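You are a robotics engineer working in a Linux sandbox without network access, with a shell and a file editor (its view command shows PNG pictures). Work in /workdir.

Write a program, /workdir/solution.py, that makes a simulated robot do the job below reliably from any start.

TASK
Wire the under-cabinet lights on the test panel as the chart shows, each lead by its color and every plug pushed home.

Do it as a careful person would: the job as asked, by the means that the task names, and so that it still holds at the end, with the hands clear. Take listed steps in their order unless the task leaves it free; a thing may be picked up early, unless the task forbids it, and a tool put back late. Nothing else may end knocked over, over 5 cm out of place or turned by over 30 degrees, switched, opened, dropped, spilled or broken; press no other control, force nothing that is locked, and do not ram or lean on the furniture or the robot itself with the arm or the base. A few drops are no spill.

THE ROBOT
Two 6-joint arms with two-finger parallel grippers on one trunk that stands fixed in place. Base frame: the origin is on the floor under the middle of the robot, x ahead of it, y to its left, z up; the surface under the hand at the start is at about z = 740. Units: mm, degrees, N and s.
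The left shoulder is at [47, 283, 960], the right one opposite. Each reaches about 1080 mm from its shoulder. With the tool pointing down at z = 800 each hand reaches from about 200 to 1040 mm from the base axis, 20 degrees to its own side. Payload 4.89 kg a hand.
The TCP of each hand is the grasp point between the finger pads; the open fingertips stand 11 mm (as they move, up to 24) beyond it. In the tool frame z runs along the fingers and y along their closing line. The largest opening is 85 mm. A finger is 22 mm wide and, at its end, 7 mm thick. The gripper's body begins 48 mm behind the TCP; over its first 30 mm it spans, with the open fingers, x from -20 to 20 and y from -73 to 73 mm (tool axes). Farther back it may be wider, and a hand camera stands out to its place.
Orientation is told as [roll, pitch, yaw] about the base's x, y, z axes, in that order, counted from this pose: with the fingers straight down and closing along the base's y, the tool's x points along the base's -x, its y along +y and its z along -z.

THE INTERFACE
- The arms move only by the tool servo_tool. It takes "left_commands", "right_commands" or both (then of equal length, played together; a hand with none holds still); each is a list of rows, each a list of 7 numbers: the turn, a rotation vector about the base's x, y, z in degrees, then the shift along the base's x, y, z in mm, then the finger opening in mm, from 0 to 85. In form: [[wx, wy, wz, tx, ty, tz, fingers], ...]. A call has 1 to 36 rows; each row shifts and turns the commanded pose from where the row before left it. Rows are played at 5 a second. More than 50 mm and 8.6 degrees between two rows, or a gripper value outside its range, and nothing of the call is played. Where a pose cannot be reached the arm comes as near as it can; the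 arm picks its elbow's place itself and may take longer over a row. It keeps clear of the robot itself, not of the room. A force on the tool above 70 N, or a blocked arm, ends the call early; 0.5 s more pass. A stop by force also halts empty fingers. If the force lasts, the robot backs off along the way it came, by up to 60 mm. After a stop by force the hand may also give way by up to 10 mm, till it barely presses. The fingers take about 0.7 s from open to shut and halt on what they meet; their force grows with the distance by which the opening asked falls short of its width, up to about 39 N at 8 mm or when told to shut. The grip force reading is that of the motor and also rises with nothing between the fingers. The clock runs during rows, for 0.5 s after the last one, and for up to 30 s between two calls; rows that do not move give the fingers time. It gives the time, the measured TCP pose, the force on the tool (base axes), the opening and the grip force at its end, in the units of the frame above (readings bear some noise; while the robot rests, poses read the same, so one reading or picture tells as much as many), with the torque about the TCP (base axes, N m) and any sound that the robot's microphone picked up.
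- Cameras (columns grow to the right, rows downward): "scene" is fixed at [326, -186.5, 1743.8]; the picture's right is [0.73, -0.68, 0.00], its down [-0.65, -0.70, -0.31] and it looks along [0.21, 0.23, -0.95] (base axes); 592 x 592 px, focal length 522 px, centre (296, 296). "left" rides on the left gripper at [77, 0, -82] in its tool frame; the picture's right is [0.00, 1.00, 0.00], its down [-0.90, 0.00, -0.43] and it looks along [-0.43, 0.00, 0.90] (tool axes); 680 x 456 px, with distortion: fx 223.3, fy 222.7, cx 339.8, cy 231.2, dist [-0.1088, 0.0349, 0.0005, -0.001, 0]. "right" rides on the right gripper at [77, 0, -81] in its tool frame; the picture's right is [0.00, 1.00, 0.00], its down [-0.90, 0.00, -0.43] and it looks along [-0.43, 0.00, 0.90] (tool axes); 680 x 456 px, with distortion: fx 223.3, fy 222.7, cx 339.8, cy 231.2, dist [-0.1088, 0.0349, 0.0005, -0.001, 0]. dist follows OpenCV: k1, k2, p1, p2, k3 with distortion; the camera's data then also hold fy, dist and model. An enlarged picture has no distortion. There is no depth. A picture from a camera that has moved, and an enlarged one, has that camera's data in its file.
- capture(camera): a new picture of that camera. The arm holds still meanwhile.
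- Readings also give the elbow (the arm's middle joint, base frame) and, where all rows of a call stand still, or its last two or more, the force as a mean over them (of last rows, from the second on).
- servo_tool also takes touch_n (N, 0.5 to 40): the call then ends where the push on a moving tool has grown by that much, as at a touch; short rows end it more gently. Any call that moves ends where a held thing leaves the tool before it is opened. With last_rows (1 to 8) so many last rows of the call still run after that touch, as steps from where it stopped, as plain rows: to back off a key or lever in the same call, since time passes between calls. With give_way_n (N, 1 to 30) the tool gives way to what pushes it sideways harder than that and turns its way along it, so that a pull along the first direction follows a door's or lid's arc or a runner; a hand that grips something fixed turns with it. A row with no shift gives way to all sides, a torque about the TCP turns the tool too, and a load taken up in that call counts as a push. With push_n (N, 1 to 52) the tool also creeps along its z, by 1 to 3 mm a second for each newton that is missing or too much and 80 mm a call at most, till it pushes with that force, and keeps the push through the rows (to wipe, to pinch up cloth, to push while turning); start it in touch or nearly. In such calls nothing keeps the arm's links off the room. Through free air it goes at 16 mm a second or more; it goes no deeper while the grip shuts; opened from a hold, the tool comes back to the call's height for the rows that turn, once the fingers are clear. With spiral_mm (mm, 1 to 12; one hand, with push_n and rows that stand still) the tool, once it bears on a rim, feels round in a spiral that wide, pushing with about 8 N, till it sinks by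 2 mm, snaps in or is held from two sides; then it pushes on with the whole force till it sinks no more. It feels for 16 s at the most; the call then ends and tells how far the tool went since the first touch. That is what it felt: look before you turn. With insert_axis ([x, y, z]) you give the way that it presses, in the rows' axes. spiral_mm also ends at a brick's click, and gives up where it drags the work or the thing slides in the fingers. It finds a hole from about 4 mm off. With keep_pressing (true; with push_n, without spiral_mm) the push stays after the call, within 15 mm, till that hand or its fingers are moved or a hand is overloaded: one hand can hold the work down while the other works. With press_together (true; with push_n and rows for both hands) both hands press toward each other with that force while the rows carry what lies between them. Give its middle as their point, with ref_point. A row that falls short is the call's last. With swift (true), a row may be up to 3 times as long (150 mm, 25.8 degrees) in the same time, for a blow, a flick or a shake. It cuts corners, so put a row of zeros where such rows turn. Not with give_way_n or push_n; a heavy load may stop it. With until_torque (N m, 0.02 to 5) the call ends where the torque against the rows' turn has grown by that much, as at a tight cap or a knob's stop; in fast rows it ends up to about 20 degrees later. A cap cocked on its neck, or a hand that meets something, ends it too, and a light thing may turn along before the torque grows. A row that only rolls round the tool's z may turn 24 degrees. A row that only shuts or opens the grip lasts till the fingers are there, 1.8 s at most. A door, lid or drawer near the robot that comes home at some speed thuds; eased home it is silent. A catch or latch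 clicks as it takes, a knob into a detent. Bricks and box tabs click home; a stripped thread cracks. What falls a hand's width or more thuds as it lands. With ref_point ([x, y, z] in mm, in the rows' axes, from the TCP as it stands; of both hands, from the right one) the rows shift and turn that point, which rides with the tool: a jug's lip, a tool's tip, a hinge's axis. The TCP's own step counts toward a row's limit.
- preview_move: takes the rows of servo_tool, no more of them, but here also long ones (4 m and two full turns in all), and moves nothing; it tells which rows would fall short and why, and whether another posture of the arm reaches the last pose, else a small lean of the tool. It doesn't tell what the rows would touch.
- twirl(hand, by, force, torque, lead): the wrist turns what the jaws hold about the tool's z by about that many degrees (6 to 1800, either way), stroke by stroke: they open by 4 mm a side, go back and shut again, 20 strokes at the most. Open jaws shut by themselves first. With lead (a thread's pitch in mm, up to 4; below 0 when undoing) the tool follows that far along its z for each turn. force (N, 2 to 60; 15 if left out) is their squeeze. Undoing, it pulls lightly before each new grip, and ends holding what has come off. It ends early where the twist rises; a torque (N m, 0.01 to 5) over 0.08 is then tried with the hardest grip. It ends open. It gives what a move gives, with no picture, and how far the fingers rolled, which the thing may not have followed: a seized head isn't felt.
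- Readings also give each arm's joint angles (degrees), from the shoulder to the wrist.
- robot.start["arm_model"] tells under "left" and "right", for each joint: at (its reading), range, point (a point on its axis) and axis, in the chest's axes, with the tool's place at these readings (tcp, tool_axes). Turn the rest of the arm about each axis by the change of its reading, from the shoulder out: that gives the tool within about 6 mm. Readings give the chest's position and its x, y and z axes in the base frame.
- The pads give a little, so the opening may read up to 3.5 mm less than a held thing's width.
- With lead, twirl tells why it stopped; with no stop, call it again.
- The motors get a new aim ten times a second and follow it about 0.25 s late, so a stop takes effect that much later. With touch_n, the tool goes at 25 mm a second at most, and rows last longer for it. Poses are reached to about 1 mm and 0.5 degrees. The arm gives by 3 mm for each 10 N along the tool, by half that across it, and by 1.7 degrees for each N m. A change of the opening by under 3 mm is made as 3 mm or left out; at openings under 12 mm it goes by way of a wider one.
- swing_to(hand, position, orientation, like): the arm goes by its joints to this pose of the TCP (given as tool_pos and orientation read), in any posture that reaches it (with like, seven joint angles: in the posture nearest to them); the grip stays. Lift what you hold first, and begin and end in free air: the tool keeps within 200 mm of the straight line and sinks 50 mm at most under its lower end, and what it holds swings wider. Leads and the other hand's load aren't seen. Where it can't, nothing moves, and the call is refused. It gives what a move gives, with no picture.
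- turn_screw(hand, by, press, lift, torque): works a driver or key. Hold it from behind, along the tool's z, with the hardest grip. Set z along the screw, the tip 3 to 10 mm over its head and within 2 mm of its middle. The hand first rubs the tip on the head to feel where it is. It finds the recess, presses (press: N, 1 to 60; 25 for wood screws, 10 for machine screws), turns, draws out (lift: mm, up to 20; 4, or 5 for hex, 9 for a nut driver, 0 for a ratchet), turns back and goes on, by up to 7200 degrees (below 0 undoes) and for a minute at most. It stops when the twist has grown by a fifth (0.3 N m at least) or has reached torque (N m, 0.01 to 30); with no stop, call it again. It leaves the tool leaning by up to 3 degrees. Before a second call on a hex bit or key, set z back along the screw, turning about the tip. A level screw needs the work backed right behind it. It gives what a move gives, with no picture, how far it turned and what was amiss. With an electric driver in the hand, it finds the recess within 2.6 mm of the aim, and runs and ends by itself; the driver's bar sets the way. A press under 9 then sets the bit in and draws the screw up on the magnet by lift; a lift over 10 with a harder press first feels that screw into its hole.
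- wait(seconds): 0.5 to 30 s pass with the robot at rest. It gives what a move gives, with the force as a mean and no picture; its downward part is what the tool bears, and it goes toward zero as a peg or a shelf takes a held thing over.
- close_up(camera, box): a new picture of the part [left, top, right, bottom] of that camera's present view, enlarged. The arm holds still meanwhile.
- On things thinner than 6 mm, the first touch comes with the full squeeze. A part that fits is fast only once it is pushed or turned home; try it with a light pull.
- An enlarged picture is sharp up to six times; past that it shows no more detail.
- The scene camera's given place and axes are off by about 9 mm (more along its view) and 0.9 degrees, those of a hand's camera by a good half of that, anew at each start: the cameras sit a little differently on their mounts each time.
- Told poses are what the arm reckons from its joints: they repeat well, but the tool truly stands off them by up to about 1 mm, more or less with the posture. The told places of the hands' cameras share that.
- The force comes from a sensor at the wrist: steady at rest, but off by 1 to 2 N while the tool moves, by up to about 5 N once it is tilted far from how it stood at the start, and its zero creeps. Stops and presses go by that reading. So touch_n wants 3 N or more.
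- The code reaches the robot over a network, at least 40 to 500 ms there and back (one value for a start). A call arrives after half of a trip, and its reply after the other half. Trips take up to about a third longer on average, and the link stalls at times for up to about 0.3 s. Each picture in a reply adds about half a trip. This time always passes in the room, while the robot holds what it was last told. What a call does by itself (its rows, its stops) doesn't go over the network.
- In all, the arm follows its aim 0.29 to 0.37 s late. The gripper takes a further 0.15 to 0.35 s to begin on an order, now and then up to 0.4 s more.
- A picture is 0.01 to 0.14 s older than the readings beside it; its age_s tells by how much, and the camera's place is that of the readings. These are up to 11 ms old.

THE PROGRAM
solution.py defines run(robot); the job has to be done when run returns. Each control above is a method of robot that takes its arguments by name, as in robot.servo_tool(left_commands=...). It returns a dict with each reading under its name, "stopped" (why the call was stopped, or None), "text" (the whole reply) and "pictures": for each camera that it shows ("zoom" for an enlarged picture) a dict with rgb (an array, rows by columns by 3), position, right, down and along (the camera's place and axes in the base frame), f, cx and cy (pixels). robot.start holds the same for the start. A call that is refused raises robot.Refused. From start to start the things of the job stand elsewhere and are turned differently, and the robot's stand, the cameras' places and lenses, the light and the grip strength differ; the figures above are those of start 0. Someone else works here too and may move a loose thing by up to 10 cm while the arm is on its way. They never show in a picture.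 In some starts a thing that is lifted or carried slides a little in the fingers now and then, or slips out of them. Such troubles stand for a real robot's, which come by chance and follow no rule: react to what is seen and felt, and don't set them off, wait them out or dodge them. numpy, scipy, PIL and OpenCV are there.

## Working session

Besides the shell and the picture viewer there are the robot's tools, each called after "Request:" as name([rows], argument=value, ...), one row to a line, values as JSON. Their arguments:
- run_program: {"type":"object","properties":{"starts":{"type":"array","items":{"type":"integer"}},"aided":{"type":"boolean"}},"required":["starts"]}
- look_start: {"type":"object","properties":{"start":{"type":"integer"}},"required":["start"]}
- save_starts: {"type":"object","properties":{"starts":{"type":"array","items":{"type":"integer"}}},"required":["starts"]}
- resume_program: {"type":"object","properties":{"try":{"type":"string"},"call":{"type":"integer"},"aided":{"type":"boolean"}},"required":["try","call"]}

Start 0 reads:
time: 0.0
left_tool_pos: [504.9, 244.0, 1106.2]
left_orientation: [0.1, 0.0, 0.2]
left_force: [0.0, 0.0, 0.0]
left_moment: [0.0, 0.0, 0.0]
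left_finger_gap: 85.0
left_grip_force: 0.1
left_joint angles: [5.4, -4.1, 0.0, 99.3, 95.2, 90.1, 5.6]
left_elbow: [28.9, 416.0, 1384.1]
right_tool_pos: [633.7, -328.6, 1043.6]
right_orientation: [0.0, 0.0, 0.1]
right_force: [0.0, 0.0, 0.0]
right_moment: [0.0, 0.0, 0.0]
right_finger_gap: 85.0
right_grip_force: 0.1
right_joint angles: [-4.3, 11.4, 0.0, 92.1, 103.5, 90.0, -4.4]
right_elbow: [144.1, -419.1, 1376.9]
chest position: [-0.1, -0.2, 960.1]
chest axes: [[1.0, 0.0004, 0.0], [-0.0004, 1.0, 0.0], [0.0, 0.0, 1.0]]
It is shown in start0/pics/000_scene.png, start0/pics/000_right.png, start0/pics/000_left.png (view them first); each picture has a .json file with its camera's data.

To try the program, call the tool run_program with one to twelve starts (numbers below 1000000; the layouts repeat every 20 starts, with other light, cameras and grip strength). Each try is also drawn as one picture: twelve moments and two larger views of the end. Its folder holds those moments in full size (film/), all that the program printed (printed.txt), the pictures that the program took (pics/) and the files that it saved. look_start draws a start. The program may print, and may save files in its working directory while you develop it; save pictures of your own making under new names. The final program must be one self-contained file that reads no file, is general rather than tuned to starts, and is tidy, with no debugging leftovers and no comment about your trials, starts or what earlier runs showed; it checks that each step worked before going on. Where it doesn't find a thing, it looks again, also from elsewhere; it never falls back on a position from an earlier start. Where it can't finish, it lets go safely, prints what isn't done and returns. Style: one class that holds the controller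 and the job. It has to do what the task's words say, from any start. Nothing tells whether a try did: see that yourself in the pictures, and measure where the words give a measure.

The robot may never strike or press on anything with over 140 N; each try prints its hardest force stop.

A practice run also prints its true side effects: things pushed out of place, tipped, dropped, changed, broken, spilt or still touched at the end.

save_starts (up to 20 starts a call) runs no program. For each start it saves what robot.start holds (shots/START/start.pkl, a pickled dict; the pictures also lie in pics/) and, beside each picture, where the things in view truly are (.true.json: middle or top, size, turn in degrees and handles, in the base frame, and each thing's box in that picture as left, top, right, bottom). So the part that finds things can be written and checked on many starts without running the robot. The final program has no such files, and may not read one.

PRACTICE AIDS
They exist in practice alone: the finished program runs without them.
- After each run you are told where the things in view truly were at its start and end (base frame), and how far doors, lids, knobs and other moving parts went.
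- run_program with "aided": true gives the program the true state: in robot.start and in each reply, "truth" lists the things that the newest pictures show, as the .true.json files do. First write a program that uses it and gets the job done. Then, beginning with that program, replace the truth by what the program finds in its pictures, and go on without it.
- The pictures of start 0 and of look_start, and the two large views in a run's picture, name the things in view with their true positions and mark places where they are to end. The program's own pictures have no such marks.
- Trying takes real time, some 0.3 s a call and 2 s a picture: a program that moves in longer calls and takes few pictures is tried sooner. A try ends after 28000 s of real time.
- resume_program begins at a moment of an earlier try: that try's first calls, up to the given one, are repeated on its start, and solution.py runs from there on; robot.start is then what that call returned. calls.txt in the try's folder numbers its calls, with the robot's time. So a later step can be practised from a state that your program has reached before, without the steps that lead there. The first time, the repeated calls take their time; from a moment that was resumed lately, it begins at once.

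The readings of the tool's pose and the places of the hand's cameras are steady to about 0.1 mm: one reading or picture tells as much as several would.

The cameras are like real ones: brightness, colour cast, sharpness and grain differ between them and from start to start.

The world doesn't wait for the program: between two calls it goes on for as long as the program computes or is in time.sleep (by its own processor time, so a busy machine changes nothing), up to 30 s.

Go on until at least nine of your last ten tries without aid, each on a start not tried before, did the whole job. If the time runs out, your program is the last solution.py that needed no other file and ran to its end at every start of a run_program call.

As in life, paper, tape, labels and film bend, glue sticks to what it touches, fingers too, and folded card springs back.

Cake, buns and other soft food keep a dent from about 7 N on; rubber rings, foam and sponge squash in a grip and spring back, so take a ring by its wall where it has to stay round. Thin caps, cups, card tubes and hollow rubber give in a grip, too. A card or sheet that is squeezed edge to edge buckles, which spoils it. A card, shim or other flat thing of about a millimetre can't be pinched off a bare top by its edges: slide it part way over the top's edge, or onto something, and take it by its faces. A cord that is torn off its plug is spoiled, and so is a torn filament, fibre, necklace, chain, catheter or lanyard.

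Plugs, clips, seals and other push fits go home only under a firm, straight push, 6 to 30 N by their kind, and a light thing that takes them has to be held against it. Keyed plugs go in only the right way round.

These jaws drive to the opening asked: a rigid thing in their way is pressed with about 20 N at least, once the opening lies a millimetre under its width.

```bash
cd /workdir; ls -laR . | head -50; cat start0/pics/*.json; nproc; python3 -V
```

```text
.:
total 16
drwxr-xr-x  4 agent agent 4096 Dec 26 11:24 .
drwxr-xr-x 22 root  root  4096 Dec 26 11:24 ..
drwxr-xr-x  2 agent agent 4096 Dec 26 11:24 pics
drwxr-xr-x  3 agent agent 4096 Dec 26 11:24 start0

./pics:
total 8
drwxr-xr-x 2 agent agent 4096 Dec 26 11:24 .
drwxr-xr-x 4 agent agent 4096 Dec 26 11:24 ..

./start0:
total 12
drwxr-xr-x 3 agent agent 4096 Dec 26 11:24 .
drwxr-xr-x 4 agent agent 4096 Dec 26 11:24 ..
drwxr-xr-x 2 agent agent 4096 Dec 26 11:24 pics

./start0/pics:
total 1452
drwxr-xr-x 2 agent agent   4096 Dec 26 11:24 .
drwxr-xr-x 3 agent agent   4096 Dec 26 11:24 ..
-rw-r--r-- 1 agent agent    270 Jan  1  1970 000_left.json
-rw-r--r-- 1 agent agent 485816 Jan  1  1970 000_left.png
-rw-r--r-- 1 agent agent    271 Jan  1  1970 000_right.json
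-rw-r--r-- 1 agent agent 438720 Jan  1  1970 000_right.png
-rw-r--r-- 1 agent agent    197 Jan  1  1970 000_scene.json
-rw-r--r-- 1 agent agent 534957 Jan  1  1970 000_scene.png
{"position": [428.3, 243.8, 1187.6], "right": [-0.0041, 1.0, 0.0016], "down": [0.9031, 0.0031, 0.4296], "along": [0.4296, 0.0033, -0.9031], "f": 223.3, "cx": 339.8, "cy": 231.2, "fy": 222.7, "dist": [-0.1088, 0.0349, 0.0005, -0.001, 0], "model": "radial", "age_s": 0.04}{"position": [557.1, -328.2, 1124.6], "right": [-0.0009, 1.0, -0.0001], "down": [0.9024, 0.0009, 0.431], "along": [0.431, 0.0003, -0.9024], "f": 223.3, "cx": 339.8, "cy": 231.2, "fy": 222.7, "dist": [-0.1088, 0.0349, 0.0005, -0.001, 0], "model": "radial", "age_s": 0.048}{"position": [326.0, -186.5, 1743.8], "right": [0.7331, -0.6801, 0.0], "down": [-0.6458, -0.6962, -0.3134], "along": [0.2132, 0.2298, -0.9496], "f": 522.4, "cx": 296.0, "cy": 296.0, "age_s": 0.096}2
Python 3.13.15
```

View /workdir/start0/pics/000_scene.png

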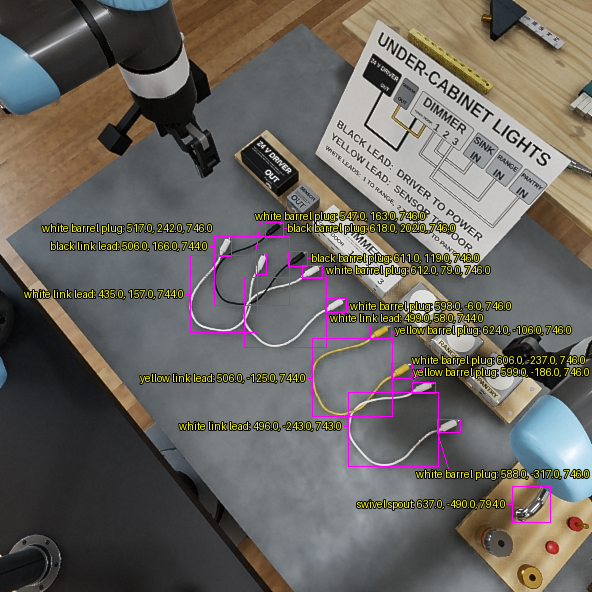

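View /workdir/start0/pics/000_right.png

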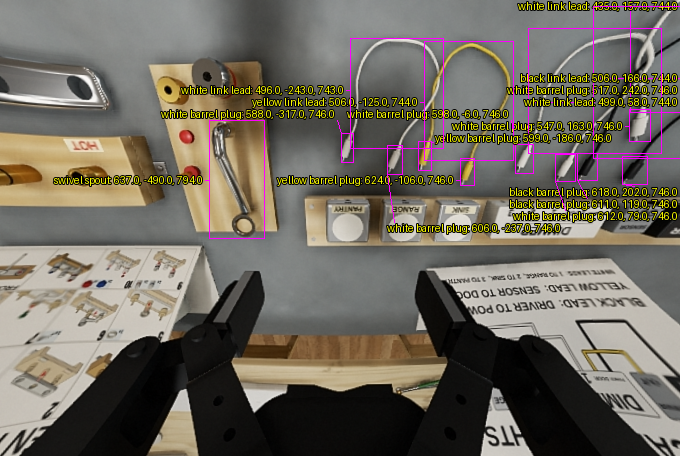

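View /workdir/start0/pics/000_left.png

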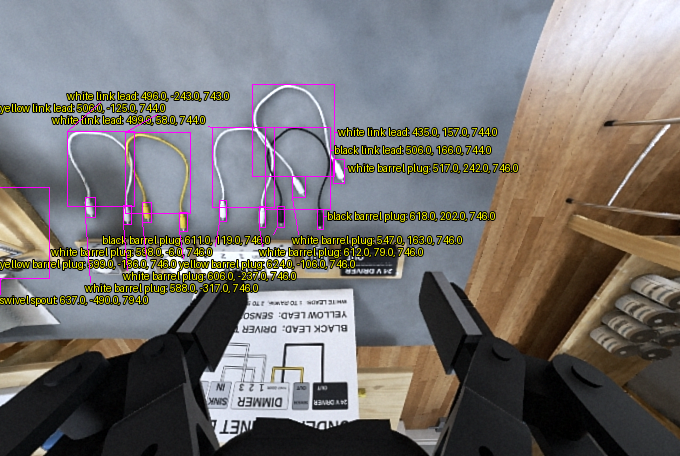

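Request:
save_starts(starts=[0,1,2,3,4,5,6,7,8,9,10,11,12,13,14,15,16,17,18,19])

```text
shots/0: start.pkl, pics/000_scene.true.json, pics/000_right.true.json, pics/000_left.true.json
shots/1: start.pkl, pics/000_scene.true.json, pics/000_right.true.json, pics/000_left.true.json
shots/2: start.pkl, pics/000_scene.true.json, pics/000_right.true.json, pics/000_left.true.json
shots/3: start.pkl, pics/000_scene.true.json, pics/000_right.true.json, pics/000_left.true.json
shots/4: start.pkl, pics/000_scene.true.json, pics/000_right.true.json, pics/000_left.true.json
shots/5: start.pkl, pics/000_scene.true.json, pics/000_right.true.json, pics/000_left.true.json
shots/6: start.pkl, pics/000_scene.true.json, pics/000_right.true.json, pics/000_left.true.json
shots/7: start.pkl, pics/000_scene.true.json, pics/000_right.true.json, pics/000_left.true.json
shots/8: start.pkl, pics/000_scene.true.json, pics/000_right.true.json, pics/000_left.true.json
shots/9: start.pkl, pics/000_scene.true.json, pics/000_right.true.json, pics/000_left.true.json
shots/10: start.pkl, pics/000_scene.true.json, pics/000_right.true.json, pics/000_left.true.json
shots/11: start.pkl, pics/000_scene.true.json, pics/000_right.true.json, pics/000_left.true.json
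shots/12: start.pkl, pics/000_scene.true.json, pics/000_right.true.json, pics/000_left.true.json
shots/13: start.pkl, pics/000_scene.true.json, pics/000_right.true.json, pics/000_left.true.json
shots/14: start.pkl, pics/000_scene.true.json, pics/000_right.true.json, pics/000_left.true.json
shots/15: start.pkl, pics/000_scene.true.json, pics/000_right.true.json, pics/000_left.true.json
shots/16: start.pkl, pics/000_scene.true.json, pics/000_right.true.json, pics/000_left.true.json
shots/17: start.pkl, pics/000_scene.true.json, pics/000_right.true.json, pics/000_left.true.json
shots/18: start.pkl, pics/000_scene.true.json, pics/000_right.true.json, pics/000_left.true.json
shots/19: start.pkl, pics/000_scene.true.json, pics/000_right.true.json, pics/000_left.true.json
```

```bash
cd /workdir; ls -R shots | head -30; cat shots/0/pics/*scene*.true.json; pip list 2>/dev/null
```

```text
shots:
0
1
10
11
12
13
14
15
16
17
18
19
2
3
4
5
6
7
8
9

shots/0:
pics
start.pkl

shots/0/pics:
000_left.json
000_left.png
000_left.true.json
{"time_s": 0.0, "things": [{"name": "white link lead", "centre": [435.0, 157.0, 744.0], "corners": [[376.0, 181.0, 742.0], [411.0, 96.0, 750.0], [528.0, 153.0, 746.0], [497.0, 233.0, 746.0]], "top_z": 750.0, "box": [190, 255, 257, 332]}, {"name": "white barrel plug", "centre": [517.0, 242.0, 746.0], "size": [12.0, 12.0, 48.0], "yaw": -67.0, "tilt": 90, "foot_top_z": [740.0, 753.0], "box": [219, 236, 231, 256]}, {"name": "white barrel plug", "centre": [547.0, 163.0, 746.0], "size": [12.0, 12.0, 48.0], "yaw": -64.0, "tilt": 90, "foot_top_z": [740.0, 753.0], "box": [255, 253, 266, 274]}, {"name": "black link lead", "centre": [506.0, 166.0, 744.0], "corners": [[459.0, 124.0, 744.0], [589.0, 121.0, 746.0], [596.0, 203.0, 746.0], [462.0, 208.0, 742.0]], "top_z":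 748.0, "box": [214, 236, 289, 305]}, {"name": "black barrel plug", "centre": [618.0, 202.0, 746.0], "size": [12.0, 12.0, 48.0], "yaw": -92.0, "tilt": 90, "foot_top_z": [740.0, 752.0], "box": [265, 222, 283, 237]}, {"name": "black barrel plug", "centre": [611.0, 119.0, 746.0], "size": [12.0, 12.0, 48.0], "yaw": -94.0, "tilt": 90, "foot_top_z": [739.0, 753.0], "box": [288, 251, 307, 266]}, {"name": "white link lead", "centre": [499.0, 58.0, 744.0], "corners": [[446.0, 22.0, 742.0], [577.0, -2.0, 746.0], [591.0, 83.0, 746.0], [459.0, 109.0, 748.0]], "top_z": 750.0, "box": [244, 277, 326, 347]}, {"name": "white barrel plug", "centre": [612.0, 79.0, 746.0], "size": [12.0, 12.0, 48.0], "yaw": -101.0, "tilt": 90, "foot_top_z": [739.0, 753.0], "box": [302, 265, 322, 278]}, {"name": "white barrel plug", "centre": [598.0, -6.0, 746.0], "size": [12.0, 12.0, 48.0], "yaw": -101.0, "tilt": 90, "foot_top_z": [740.0, 752.0], "box": [325, 298, 346, 312]}, {"name": "yellow link lead", "centre": [506.0, -125.0, 744.0], "corners": [[444.0, -152.0, 748.0], [578.0, -183.0, 746.0], [602.0, -102.0, 746.0], [482.0, -66.0, 742.0]], "top_z": 749.0, "box": [312, 338, 392, 416]}, {"name": "yellow barrel plug", "centre": [624.0, -106.0, 746.0], "size": [12.0, 12.0, 48.0], "yaw": -101.0, "tilt": 90, "foot_top_z": [740.0, 753.0], "box": [370, 325, 391, 339]}, {"name": "yellow barrel plug", "centre": [599.0, -186.0, 746.0], "size": [12.0, 12.0, 48.0], "yaw": -99.0, "tilt": 90, "foot_top_z": [740.0, 753.0], "box": [391, 363, 412, 378]}, {"name": "white link lead", "centre": [496.0, -243.0, 743.0], "corners": [[443.0, -277.0, 742.0], [568.0, -310.0, 746.0], [586.0, -230.0, 746.0], [465.0, -184.0, 742.0]], "top_z": 747.0, "box": [348, 392, 438, 466]}, {"name": "white barrel plug", "centre": [606.0, -237.0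, 746.0], "size": [12.0, 12.0, 48.0], "yaw": -110.0, "tilt": 90, "foot_top_z": [739.0, 753.0], "box": [412, 382, 435, 393]}, {"name": "white barrel plug", "centre": [588.0, -317.0, 746.0], "size": [12.0, 12.0, 48.0], "yaw": -108.0, "tilt": 90, "foot_top_z": [740.0, 752.0], "box": [437, 419, 460, 432]}, {"name": "swivel spout", "centre": [637.0, -490.0, 794.0], "size": [41.0, 181.0, 83.0], "yaw": -90.0, "tilt": 4, "foot_top_z": [747.0, 842.0], "box": [512, 486, 550, 522]}]}
```

```bash
cd /workdir; python3 -c "
import pickle
s=pickle.load(open('shots/0/start.pkl','rb'))
for k,v in s.items():
    if k!='pictures': print(k, repr(v)[:2500])
print({k:{a:(b if a!='rgb' else b.shape) for a,b in v.items()} for k,v in s['pictures'].items()})
from PIL import Image
for g in range(5):
    W=Image.new('RGB',(592*2,592*2))
    for i in range(4):
        W.paste(Image.open(f'shots/{g*4+i}/pics/000_scene.png'),((i%2)*592,(i//2)*592))
    W.save(f'pics/m{g}.png')
import cv2,scipy,numpy;print(cv2.__version__,scipy.__version__,numpy.__version__)
"; fc-list | head; find / -name "*.ttf" 2>/dev/null | head
```

```text
stopped None
text 'time: 0.0\nleft_tool_pos: [504.9, 244.0, 1106.2]\nleft_orientation: [0.1, 0.0, 0.2]\nleft_force: [0.0, 0.0, 0.0]\nleft_moment: [0.0, 0.0, 0.0]\nleft_finger_gap: 85.0\nleft_grip_force: 0.1\nleft_joint angles: [5.4, -4.1, 0.0, 99.3, 95.2, 90.1, 5.6]\nleft_elbow: [28.9, 416.0, 1384.1]\nright_tool_pos: [633.7, -328.6, 1043.6]\nright_orientation: [0.0, 0.0, 0.1]\nright_force: [0.0, 0.0, 0.0]\nright_moment: [0.0, 0.0, 0.0]\nright_finger_gap: 85.0\nright_grip_force: 0.1\nright_joint angles: [-4.3, 11.4, 0.0, 92.1, 103.5, 90.0, -4.4]\nright_elbow: [144.1, -419.1, 1376.9]\nchest position: [-0.1, -0.2, 960.1]\nchest axes: [[1.0, 0.0004, 0.0], [-0.0004, 1.0, 0.0], [0.0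, 0.0, 1.0]]'
time 0.0
left_tool_pos [504.9, 244.0, 1106.2]
left_orientation [0.1, 0.0, 0.2]
left_force [0.0, 0.0, 0.0]
left_moment [0.0, 0.0, 0.0]
left_finger_gap 85.0
left_grip_force 0.1
left_joint angles [5.4, -4.1, 0.0, 99.3, 95.2, 90.1, 5.6]
left_elbow [28.9, 416.0, 1384.1]
right_tool_pos [633.7, -328.6, 1043.6]
right_orientation [0.0, 0.0, 0.1]
right_force [0.0, 0.0, 0.0]
right_moment [0.0, 0.0, 0.0]
right_finger_gap 85.0
right_grip_force 0.1
right_joint angles [-4.3, 11.4, 0.0, 92.1, 103.5, 90.0, -4.4]
right_elbow [144.1, -419.1, 1376.9]
chest position [-0.1, -0.2, 960.1]
chest axes [[1.0, 0.0004, 0.0], [-0.0004, 1.0, 0.0], [0.0, 0.0, 1.0]]
arm_model {'left': {'at': [5.38, -4.14, 0.0, 99.35, 95.16, 90.08, 5.6], 'range': [[-170.0, 170.0], [-95.0, 112.0], [0.0, 0.0], [2.0, 164.0], [-66.0, 273.0], [-170.0, 170.0], [-175.0, 175.0]], 'point': [[60.0, 420.0, 0.0], [47.1, 282.6, 0.0], [47.1, 282.6, 0.0], [28.8, 415.9, 423.9], [417.5, 379.3, 388.3], [405.6, 252.9, 388.3], [505.1, 243.6, 288.2]], 'axis': [[0.0, 0.0, -1.0], [0.0937, 0.9956, 0.0], [0.0, 0.0, 0.0], [0.0937, 0.9956, 0.0], [-0.0937, -0.9956, 0.0], [0.9956, -0.0937, -0.0008], [0.0007, -0.0014, 1.0]], 'slides': [False, False, False, False, False, False, False], 'tcp': [505.0, 243.8, 146.2], 'tool_axes': [[-1.0, -0.0038, 0.0007], [-0.0038, 1.0, 0.0014], [-0.0007, 0.0014, -1.0]]}, 'right': {'at': [-4.29, 11.35, 0.0, 92.09, 103.49, 90.02, -4.36], 'range': [[-170.0, 170.0], [-95.0, 112.0], [0.0, 0.0], [2.0, 164.0], [-66.0, 273.0], [-170.0, 170.0], [-175.0, 175.0]], 'point': [[60.0, -420.0, 0.0], [70.3, -282.4, 0.0], [70.3, -282.4, 0.0], [144.0, -419.3, 416.7], [524.2, -447.8, 325.5], [533.7, -321.2, 325.5], [633.5, -328.7, 225.6]], 'axis': [[0.0, 0.0, 1.0], [0.0749, 0.9972, 0.0], [0.0, 0.0, 0.0], [0.0749, 0.9972, 0.0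], [-0.0749, -0.9972, 0.0], [-0.9972, 0.0749, -0.0008], [0.0008, -0.0004, -1.0]], 'slides': [False, False, False, False, False, False, False], 'tcp': [633.6, -328.8, 83.6], 'tool_axes': [[-1.0, -0.0012, -0.0008], [-0.0012, 1.0, -0.0004], [0.0008, -0.0004, -1.0]]}}
{'scene': {'position': array([ 326. , -186.5, 1743.8]), 'right': array([ 0.7331, -0.6801,  0.    ]), 'down': array([-0.6458, -0.6962, -0.3134]), 'along': array([ 0.2132,  0.2298, -0.9496]), 'f': 522.4, 'cx': 296.0, 'cy': 296.0, 'age_s': 0.096, 'rgb': (592, 592, 3)}, 'right': {'position': array([ 557.1, -328.2, 1124.6]), 'right': array([-9.e-04,  1.e+00, -1.e-04]), 'down': array([9.024e-01, 9.000e-04, 4.310e-01]), 'along': array([ 4.310e-01,  3.000e-04, -9.024e-01]), 'f': 223.3, 'cx': 339.8, 'cy': 231.2, 'fy': 222.7, 'dist': array([-0.1088,  0.0349,  0.0005, -0.001 ,  0.    ]), 'model': 'radial', 'age_s': 0.048, 'rgb': (456, 680, 3)}, 'left': {'position': array([ 428.3,  243.8, 1187.6]), 'right': array([-0.0041,  1.    ,  0.0016]), 'down': array([0.9031, 0.0031, 0.4296]), 'along': array([ 0.4296,  0.0033, -0.9031]), 'f': 223.3, 'cx': 339.8, 'cy': 231.2, 'fy': 222.7, 'dist': array([-0.1088,  0.0349,  0.0005, -0.001 ,  0.    ]), 'model': 'radial', 'age_s': 0.04, 'rgb': (456, 680, 3)}}
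4.12.0 1.16.1 2.3.5
```

View /workdir/pics/m0.png

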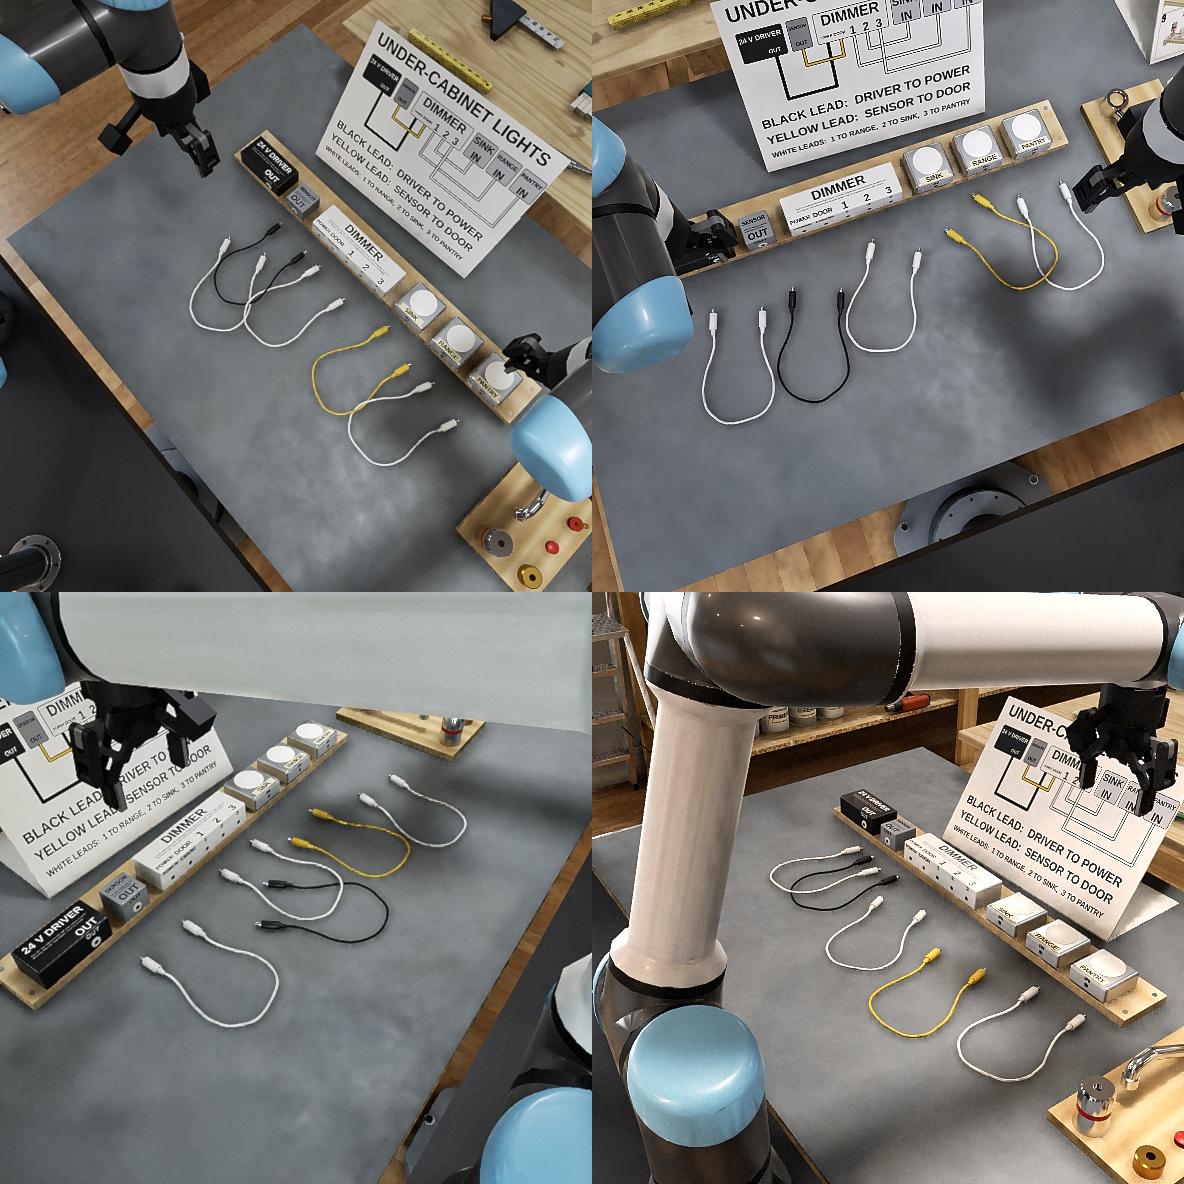

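View /workdir/pics/m1.png

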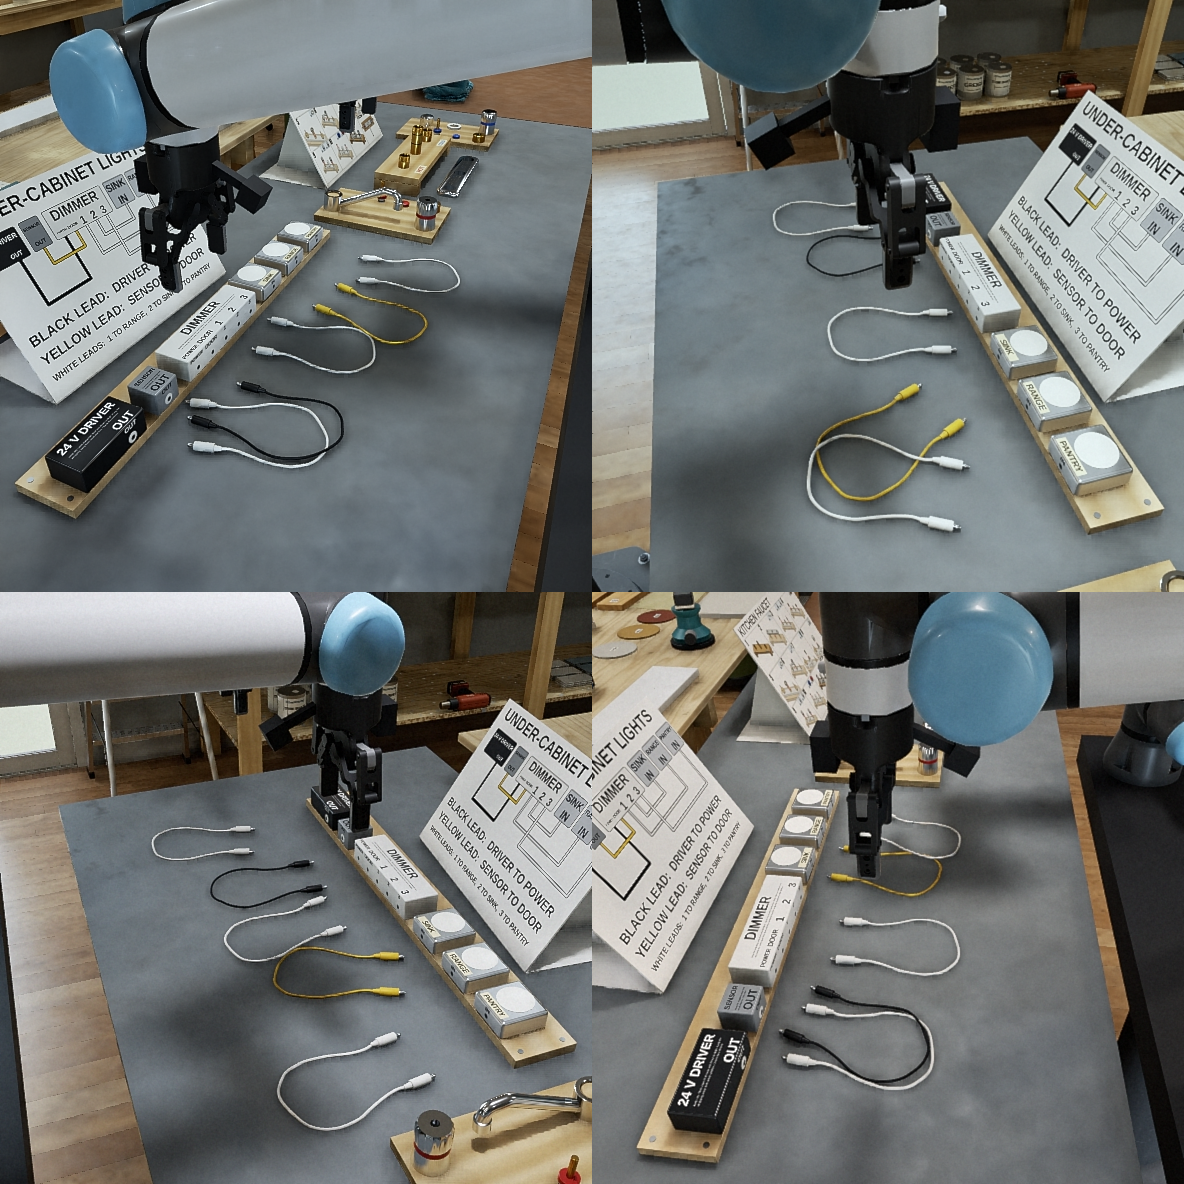

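View /workdir/pics/m2.png

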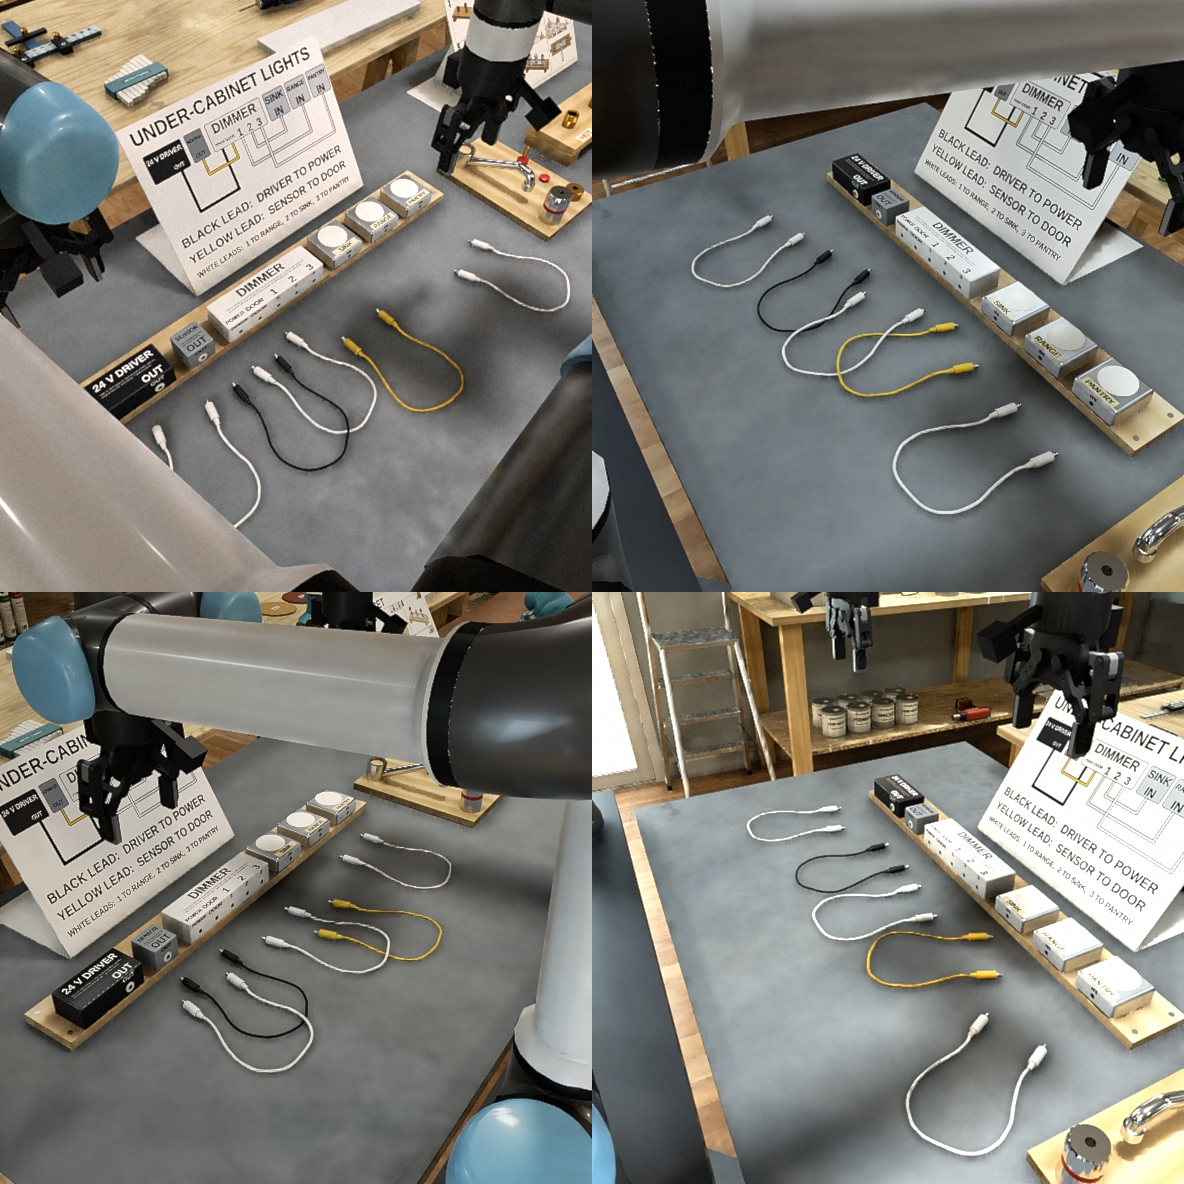

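View /workdir/pics/m3.png

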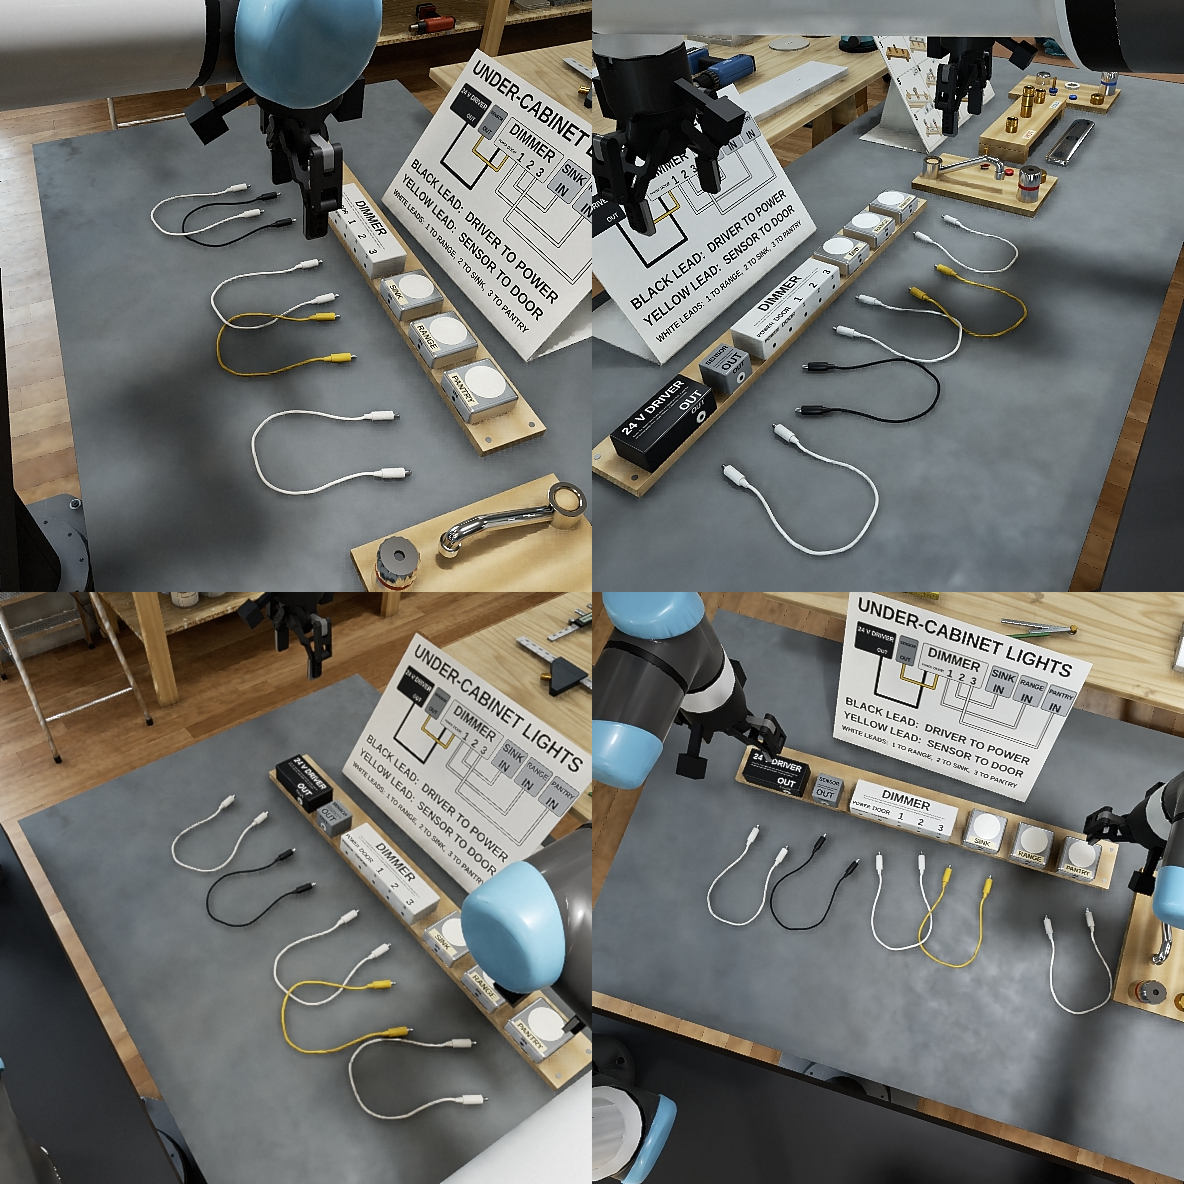

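View /workdir/pics/m4.png

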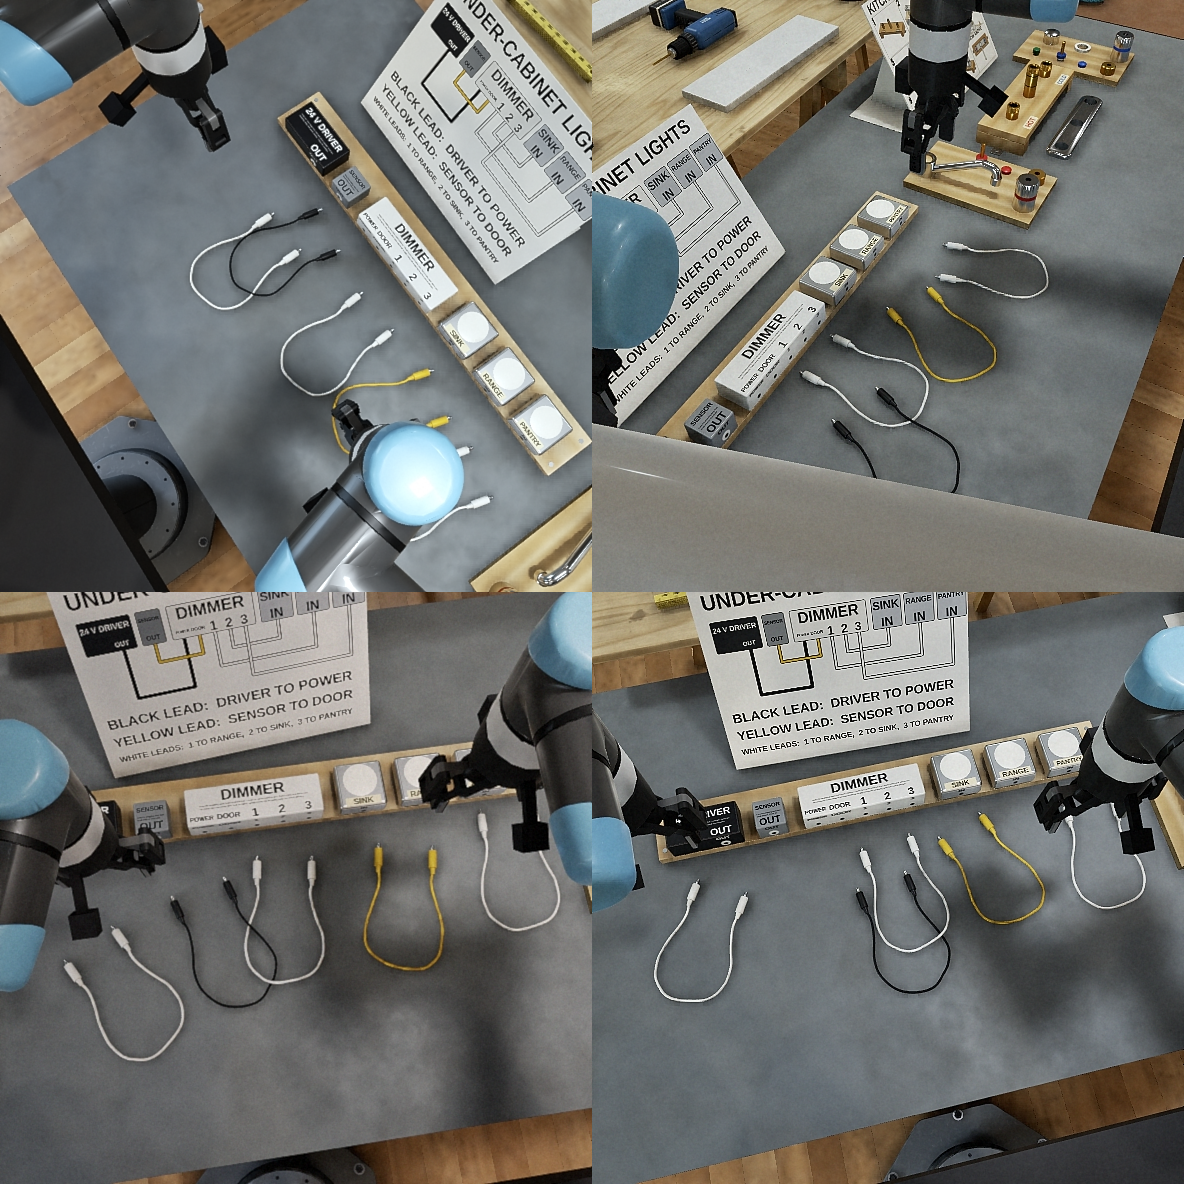

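```bash
cd /workdir; python3 -c "
import pickle,json,glob
for i in range(20):
    s=pickle.load(open(f'shots/{i}/start.pkl','rb'))
    th={}
    for f in glob.glob(f'shots/{i}/pics/*.true.json'):
        for t in json.load(open(f))['things']:
            th[(t['name'],tuple(t['centre']))]=t
    print(i,s['left_tool_pos'],s['left_orientation'],s['right_tool_pos'],s['right_orientation'],s['chest position'], s['pictures']['left']['f'],s['pictures']['left']['rgb'].shape)
    print('   ',' '.join(f\"{t['name'][0]}({t['centre'][0]:.0f},{t['centre'][1]:.0f},{t['centre'][2]:.0f},{t['yaw']+90:.0f})\" for t in sorted(th.values(),key=lambda t:-t['centre'][1]) if 'plug' in t['name']), [(t['name'],t['centre'][:2]) for t in th.values() if 'plug' not in t['name'] and 'lead' not in t['name']])
"
```

```text
0 [504.9, 244.0, 1106.2] [0.1, 0.0, 0.2] [633.7, -328.6, 1043.6] [0.0, 0.0, 0.1] [-0.1, -0.2, 960.1] 223.3 (456, 680, 3)
    w(517,242,746,23) b(618,202,746,-2) w(547,163,746,26) b(611,119,746,-4) w(612,79,746,-11) w(598,-6,746,-11) y(624,-106,746,-11) y(599,-186,746,-9) w(606,-237,746,-20) w(588,-317,746,-18) [('swivel spout', [637.0, -490.0])]
1 [614.3, 318.4, 1069.5] [0.0, -0.1, 0.0] [518.1, -212.8, 1073.6] [0.1, 0.1, -0.1] [-0.1, -0.1, 959.8] 223.3 (456, 680, 3)
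    w(627,368,746,-17) w(602,288,746,-17) b(617,229,746,-22) b(586,151,746,-22) w(653,73,746,-32) w(609,2,746,-32) y(627,-78,746,33) y(673,-149,746,33) w(639,-213,746,-3) w(638,-298,746,-1) [('hot handle', [544.0, -440.0])]
2 [568.3, 307.3, 1056.3] [0.0, 0.0, 0.0] [540.3, -148.5, 1093.7] [0.0, -0.1, 0.0] [-0.1, 0.1, 960.0] 223.3 (456, 680, 3)
    w(594,348,746,-1) w(593,265,746,-1) b(502,193,746,30) w(616,149,746,2) b(544,120,746,30) w(620,65,746,2) y(569,21,746,9) y(583,-62,746,10) w(536,-144,746,-12) w(518,-226,746,-12) [('hot handle', [494.0, -390.0])]
3 [571.2, 206.1, 1087.2] [0.0, 0.0, 0.0] [675.1, -348.0, 1076.3] [0.0, 0.0, 0.0] [-0.1, 0.0, 959.9] 223.3 (456, 680, 3)
    w(617,187,746,-10) b(616,144,746,0) w(602,104,746,-10) b(615,61,746,0) w(555,14,746,26) w(591,-62,746,26) y(545,-158,746,17) y(570,-238,746,17) w(608,-314,746,8) w(620,-396,746,8) [('swivel spout', [636.0, -540.0])]
4 [595.1, 196.5, 1013.9] [0.0, -0.1, 0.0] [536.9, -160.8, 1086.8] [0.0, 0.0, 0.0] [0.1, 0.1, 959.9] 223.3 (456, 680, 3)
    w(590,232,746,17) b(619,195,746,3) w(640,164,746,18) b(591,103,746,4) w(611,18,746,11) w(627,-63,746,7) y(573,-128,746,-8) y(564,-207,746,-12) w(535,-249,746,17) w(560,-329,746,17) [('wiring chart', [910.0, 35.0])]
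5 [630.3, 342.2, 1020.0] [0.0, -0.1, 0.0] [558.9, -232.2, 1111.9] [0.0, 0.0, 0.0] [-0.2, 0.0, 960.2] 223.3 (456, 680, 3)
    w(686,410,746,-16) w(663,330,746,-16) b(728,289,746,-7) b(718,206,746,-7) w(727,62,746,-15) w(705,-18,746,-15) y(634,-85,746,22) y(673,-160,746,25) w(651,-212,746,-28) w(613,-286,746,-28) [('hot handle', [594.0, -440.0])]
6 [599.9, 339.0, 1028.9] [0.0, 0.0, 0.0] [582.6, -185.1, 1091.5] [0.0, 0.0, 0.0] [0.1, -0.1, 960.1] 223.3 (456, 680, 3)
    w(618,380,746,-18) w(591,300,746,-18) b(680,222,746,-5) b(673,139,746,-5) w(662,101,746,13) w(660,14,746,6) y(715,-76,746,-24) y(680,-151,746,-25) w(634,-238,746,6) w(643,-321,746,6) [('hot handle', [594.0, -440.0])]
7 [504.0, 245.2, 1073.1] [0.0, 0.0, 0.0] [525.1, -193.6, 1042.2] [0.0, 0.1, 0.1] [-0.3, -0.1, 960.2] 223.3 (456, 680, 3)
    w(608,298,746,-5) b(624,262,746,-17) w(602,215,746,-5) b(597,182,746,-16) w(578,117,746,1) w(580,34,746,1) y(622,-73,746,-4) y(614,-156,746,-7) w(595,-205,746,-14) w(567,-279,746,-21) [('hot handle', [494.0, -440.0])]
8 [636.9, 356.1, 1097.0] [-0.1, 0.0, 0.0] [529.3, -184.2, 1054.2] [0.0, 0.0, 0.0] [-0.0, -0.1, 960.1] 223.3 (456, 680, 3)
    w(618,316,746,-14) w(597,235,746,-14) b(593,183,746,-3) w(597,136,746,10) b(589,100,746,-3) w(612,54,746,10) y(540,-6,746,1) y(542,-90,746,1) w(511,-265,746,21) w(541,-343,746,21) [('hot handle', [494.0, -490.0])]
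9 [498.4, 256.8, 1036.2] [0.0, 0.1, 0.1] [631.8, -312.2, 1093.0] [0.0, -0.1, 0.0] [0.0, -0.0, 960.1] 223.3 (456, 680, 3)
    w(501,319,746,16) w(525,239,746,16) b(543,168,746,20) b(570,88,746,21) w(532,45,746,15) w(587,-35,747,7) y(611,-81,746,-19) y(583,-161,746,-19) w(585,-250,746,-9) w(572,-333,746,-9) [('swivel spout', [637.0, -490.0])]
10 [581.5, 294.3, 1096.0] [0.0, 0.0, 0.0] [617.6, -196.6, 1084.9] [0.0, 0.0, 0.0] [0.1, -0.1, 959.9] 223.3 (456, 680, 3)
    w(586,241,746,-10) b(620,203,746,-6) w(571,158,746,-10) b(612,120,746,-6) w(576,53,746,10) y(517,-11,746,17) w(590,-31,746,10) y(541,-91,746,17) w(597,-212,746,5) w(604,-295,746,5) [('swivel spout', [636.0, -490.0])]
11 [607.2, 321.1, 1061.0] [0.0, -0.1, 0.0] [608.4, -215.6, 1109.7] [0.0, 0.0, 0.0] [-0.3, -0.1, 960.0] 223.3 (456, 680, 3)
    w(567,365,746,-16) w(543,285,746,-16) b(592,182,746,-1) b(591,99,746,-6) w(582,35,746,-7) w(565,-46,746,-13) y(617,-125,746,-25) y(581,-201,746,-25) w(521,-272,746,26) w(557,-348,746,26) [('swivel spout', [636.0, -490.0])]
12 [489.2, 273.5, 1072.8] [0.0, 0.0, 0.0] [529.2, -185.5, 1087.0] [0.0, 0.0, 0.0] [-0.0, 0.0, 960.1] 223.3 (456, 680, 3)
    w(599,314,746,-1) b(644,270,746,-1) w(598,231,746,-1) b(644,186,746,-1) w(646,68,746,-2) w(641,-16,746,-1) y(626,-52,746,-16) y(616,-133,746,-15) w(629,-243,746,-17) w(604,-323,746,-17) [('hot handle', [544.0, -440.0])]
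13 [638.5, 252.7, 1082.5] [0.0, 0.0, 0.0] [524.9, -197.1, 1026.7] [0.0, 0.0, 0.1] [-0.2, 0.0, 960.0] 223.3 (456, 680, 3)
    w(588,314,746,-11) w(573,231,746,-11) b(564,181,746,29) b(604,108,746,29) w(608,23,746,6) w(618,-61,746,5) y(552,-114,747,-18) y(541,-197,746,-11) w(624,-274,746,-16) w(601,-355,746,-16) [('hot handle', [494.0, -490.0])]
14 [690.5, 310.7, 1058.4] [0.0, 0.0, 0.0] [585.1, -304.7, 1044.9] [0.0, 0.0, 0.0] [0.1, -0.2, 960.1] 223.3 (456, 680, 3)
    w(560,373,746,18) w(591,298,746,15) b(584,194,746,2) b(569,111,746,-9) w(600,17,746,2) w(603,-66,746,2) y(567,-117,746,-27) y(537,-193,746,-25) w(606,-261,746,-32) w(561,-332,746,-32) [('swivel spout', [636.0, -490.0])]
15 [615.8, 265.0, 1100.6] [0.0, 0.0, 0.1] [666.0, -308.7, 1008.5] [0.0, -0.1, 0.0] [0.0, 0.0, 960.1] 223.3 (456, 680, 3)
    w(571,317,746,-9) w(548,249,746,-13) b(595,184,746,-15) b(565,106,746,-21) w(591,57,746,18) w(616,-24,746,17) y(606,-79,746,-1) y(609,-162,746,0) w(567,-297,746,27) w(604,-371,746,27) [('swivel spout', [637.0, -490.0])]
16 [593.2, 299.6, 1091.7] [0.0, 0.0, 0.0] [533.0, -172.7, 1034.3] [0.0, 0.0, 0.0] [0.0, -0.0, 960.0] 223.3 (456, 680, 3)
    w(639,243,746,1) b(715,204,746,-13) w(641,159,746,1) b(697,123,746,-13) w(683,32,746,3) w(688,-51,746,3) y(703,-139,746,-16) y(680,-220,746,-16) w(678,-279,746,-15) w(656,-360,746,-15) [('hot handle', [594.0, -490.0])]
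17 [662.3, 438.5, 1092.0] [0.0, 0.0, 0.0] [619.2, -166.9, 1029.2] [0.0, 0.1, 0.1] [0.1, -0.1, 959.9] 223.3 (456, 680, 3)
    w(592,396,746,-33) w(546,326,746,-33) b(592,148,746,-19) w(681,93,746,-2) b(565,67,747,-20) w(679,9,746,-2) y(630,-79,746,-26) y(594,-154,746,-26) w(589,-201,746,17) w(614,-281,746,17) [('swivel spout', [686.0, -440.0])]
18 [601.6, 118.6, 1010.9] [0.0, 0.0, 0.0] [608.7, -298.6, 1077.9] [0.0, 0.0, 0.1] [-0.0, 0.2, 960.1] 223.3 (456, 680, 3)
    w(538,239,746,29) w(579,166,746,29) b(611,77,746,17) b(630,-5,747,18) w(655,-50,746,-8) w(643,-133,746,-8) y(649,-239,746,-11) y(634,-321,746,-11) w(681,-410,746,-4) w(676,-494,746,-4) [('hot handle', [544.0, -590.0])]
19 [599.2, 360.2, 1050.5] [0.0, 0.0, 0.0] [536.7, -162.0, 1011.9] [0.0, 0.0, 0.0] [0.2, -0.0, 960.0] 223.3 (456, 680, 3)
    w(656,394,746,-28) w(617,320,746,-28) b(580,128,746,8) w(649,107,746,6) b(592,45,746,8) w(657,23,746,6) y(640,-29,746,20) y(669,-108,746,20) w(651,-247,746,-5) w(644,-331,746,-5) [('hot handle', [544.0, -440.0])]
```

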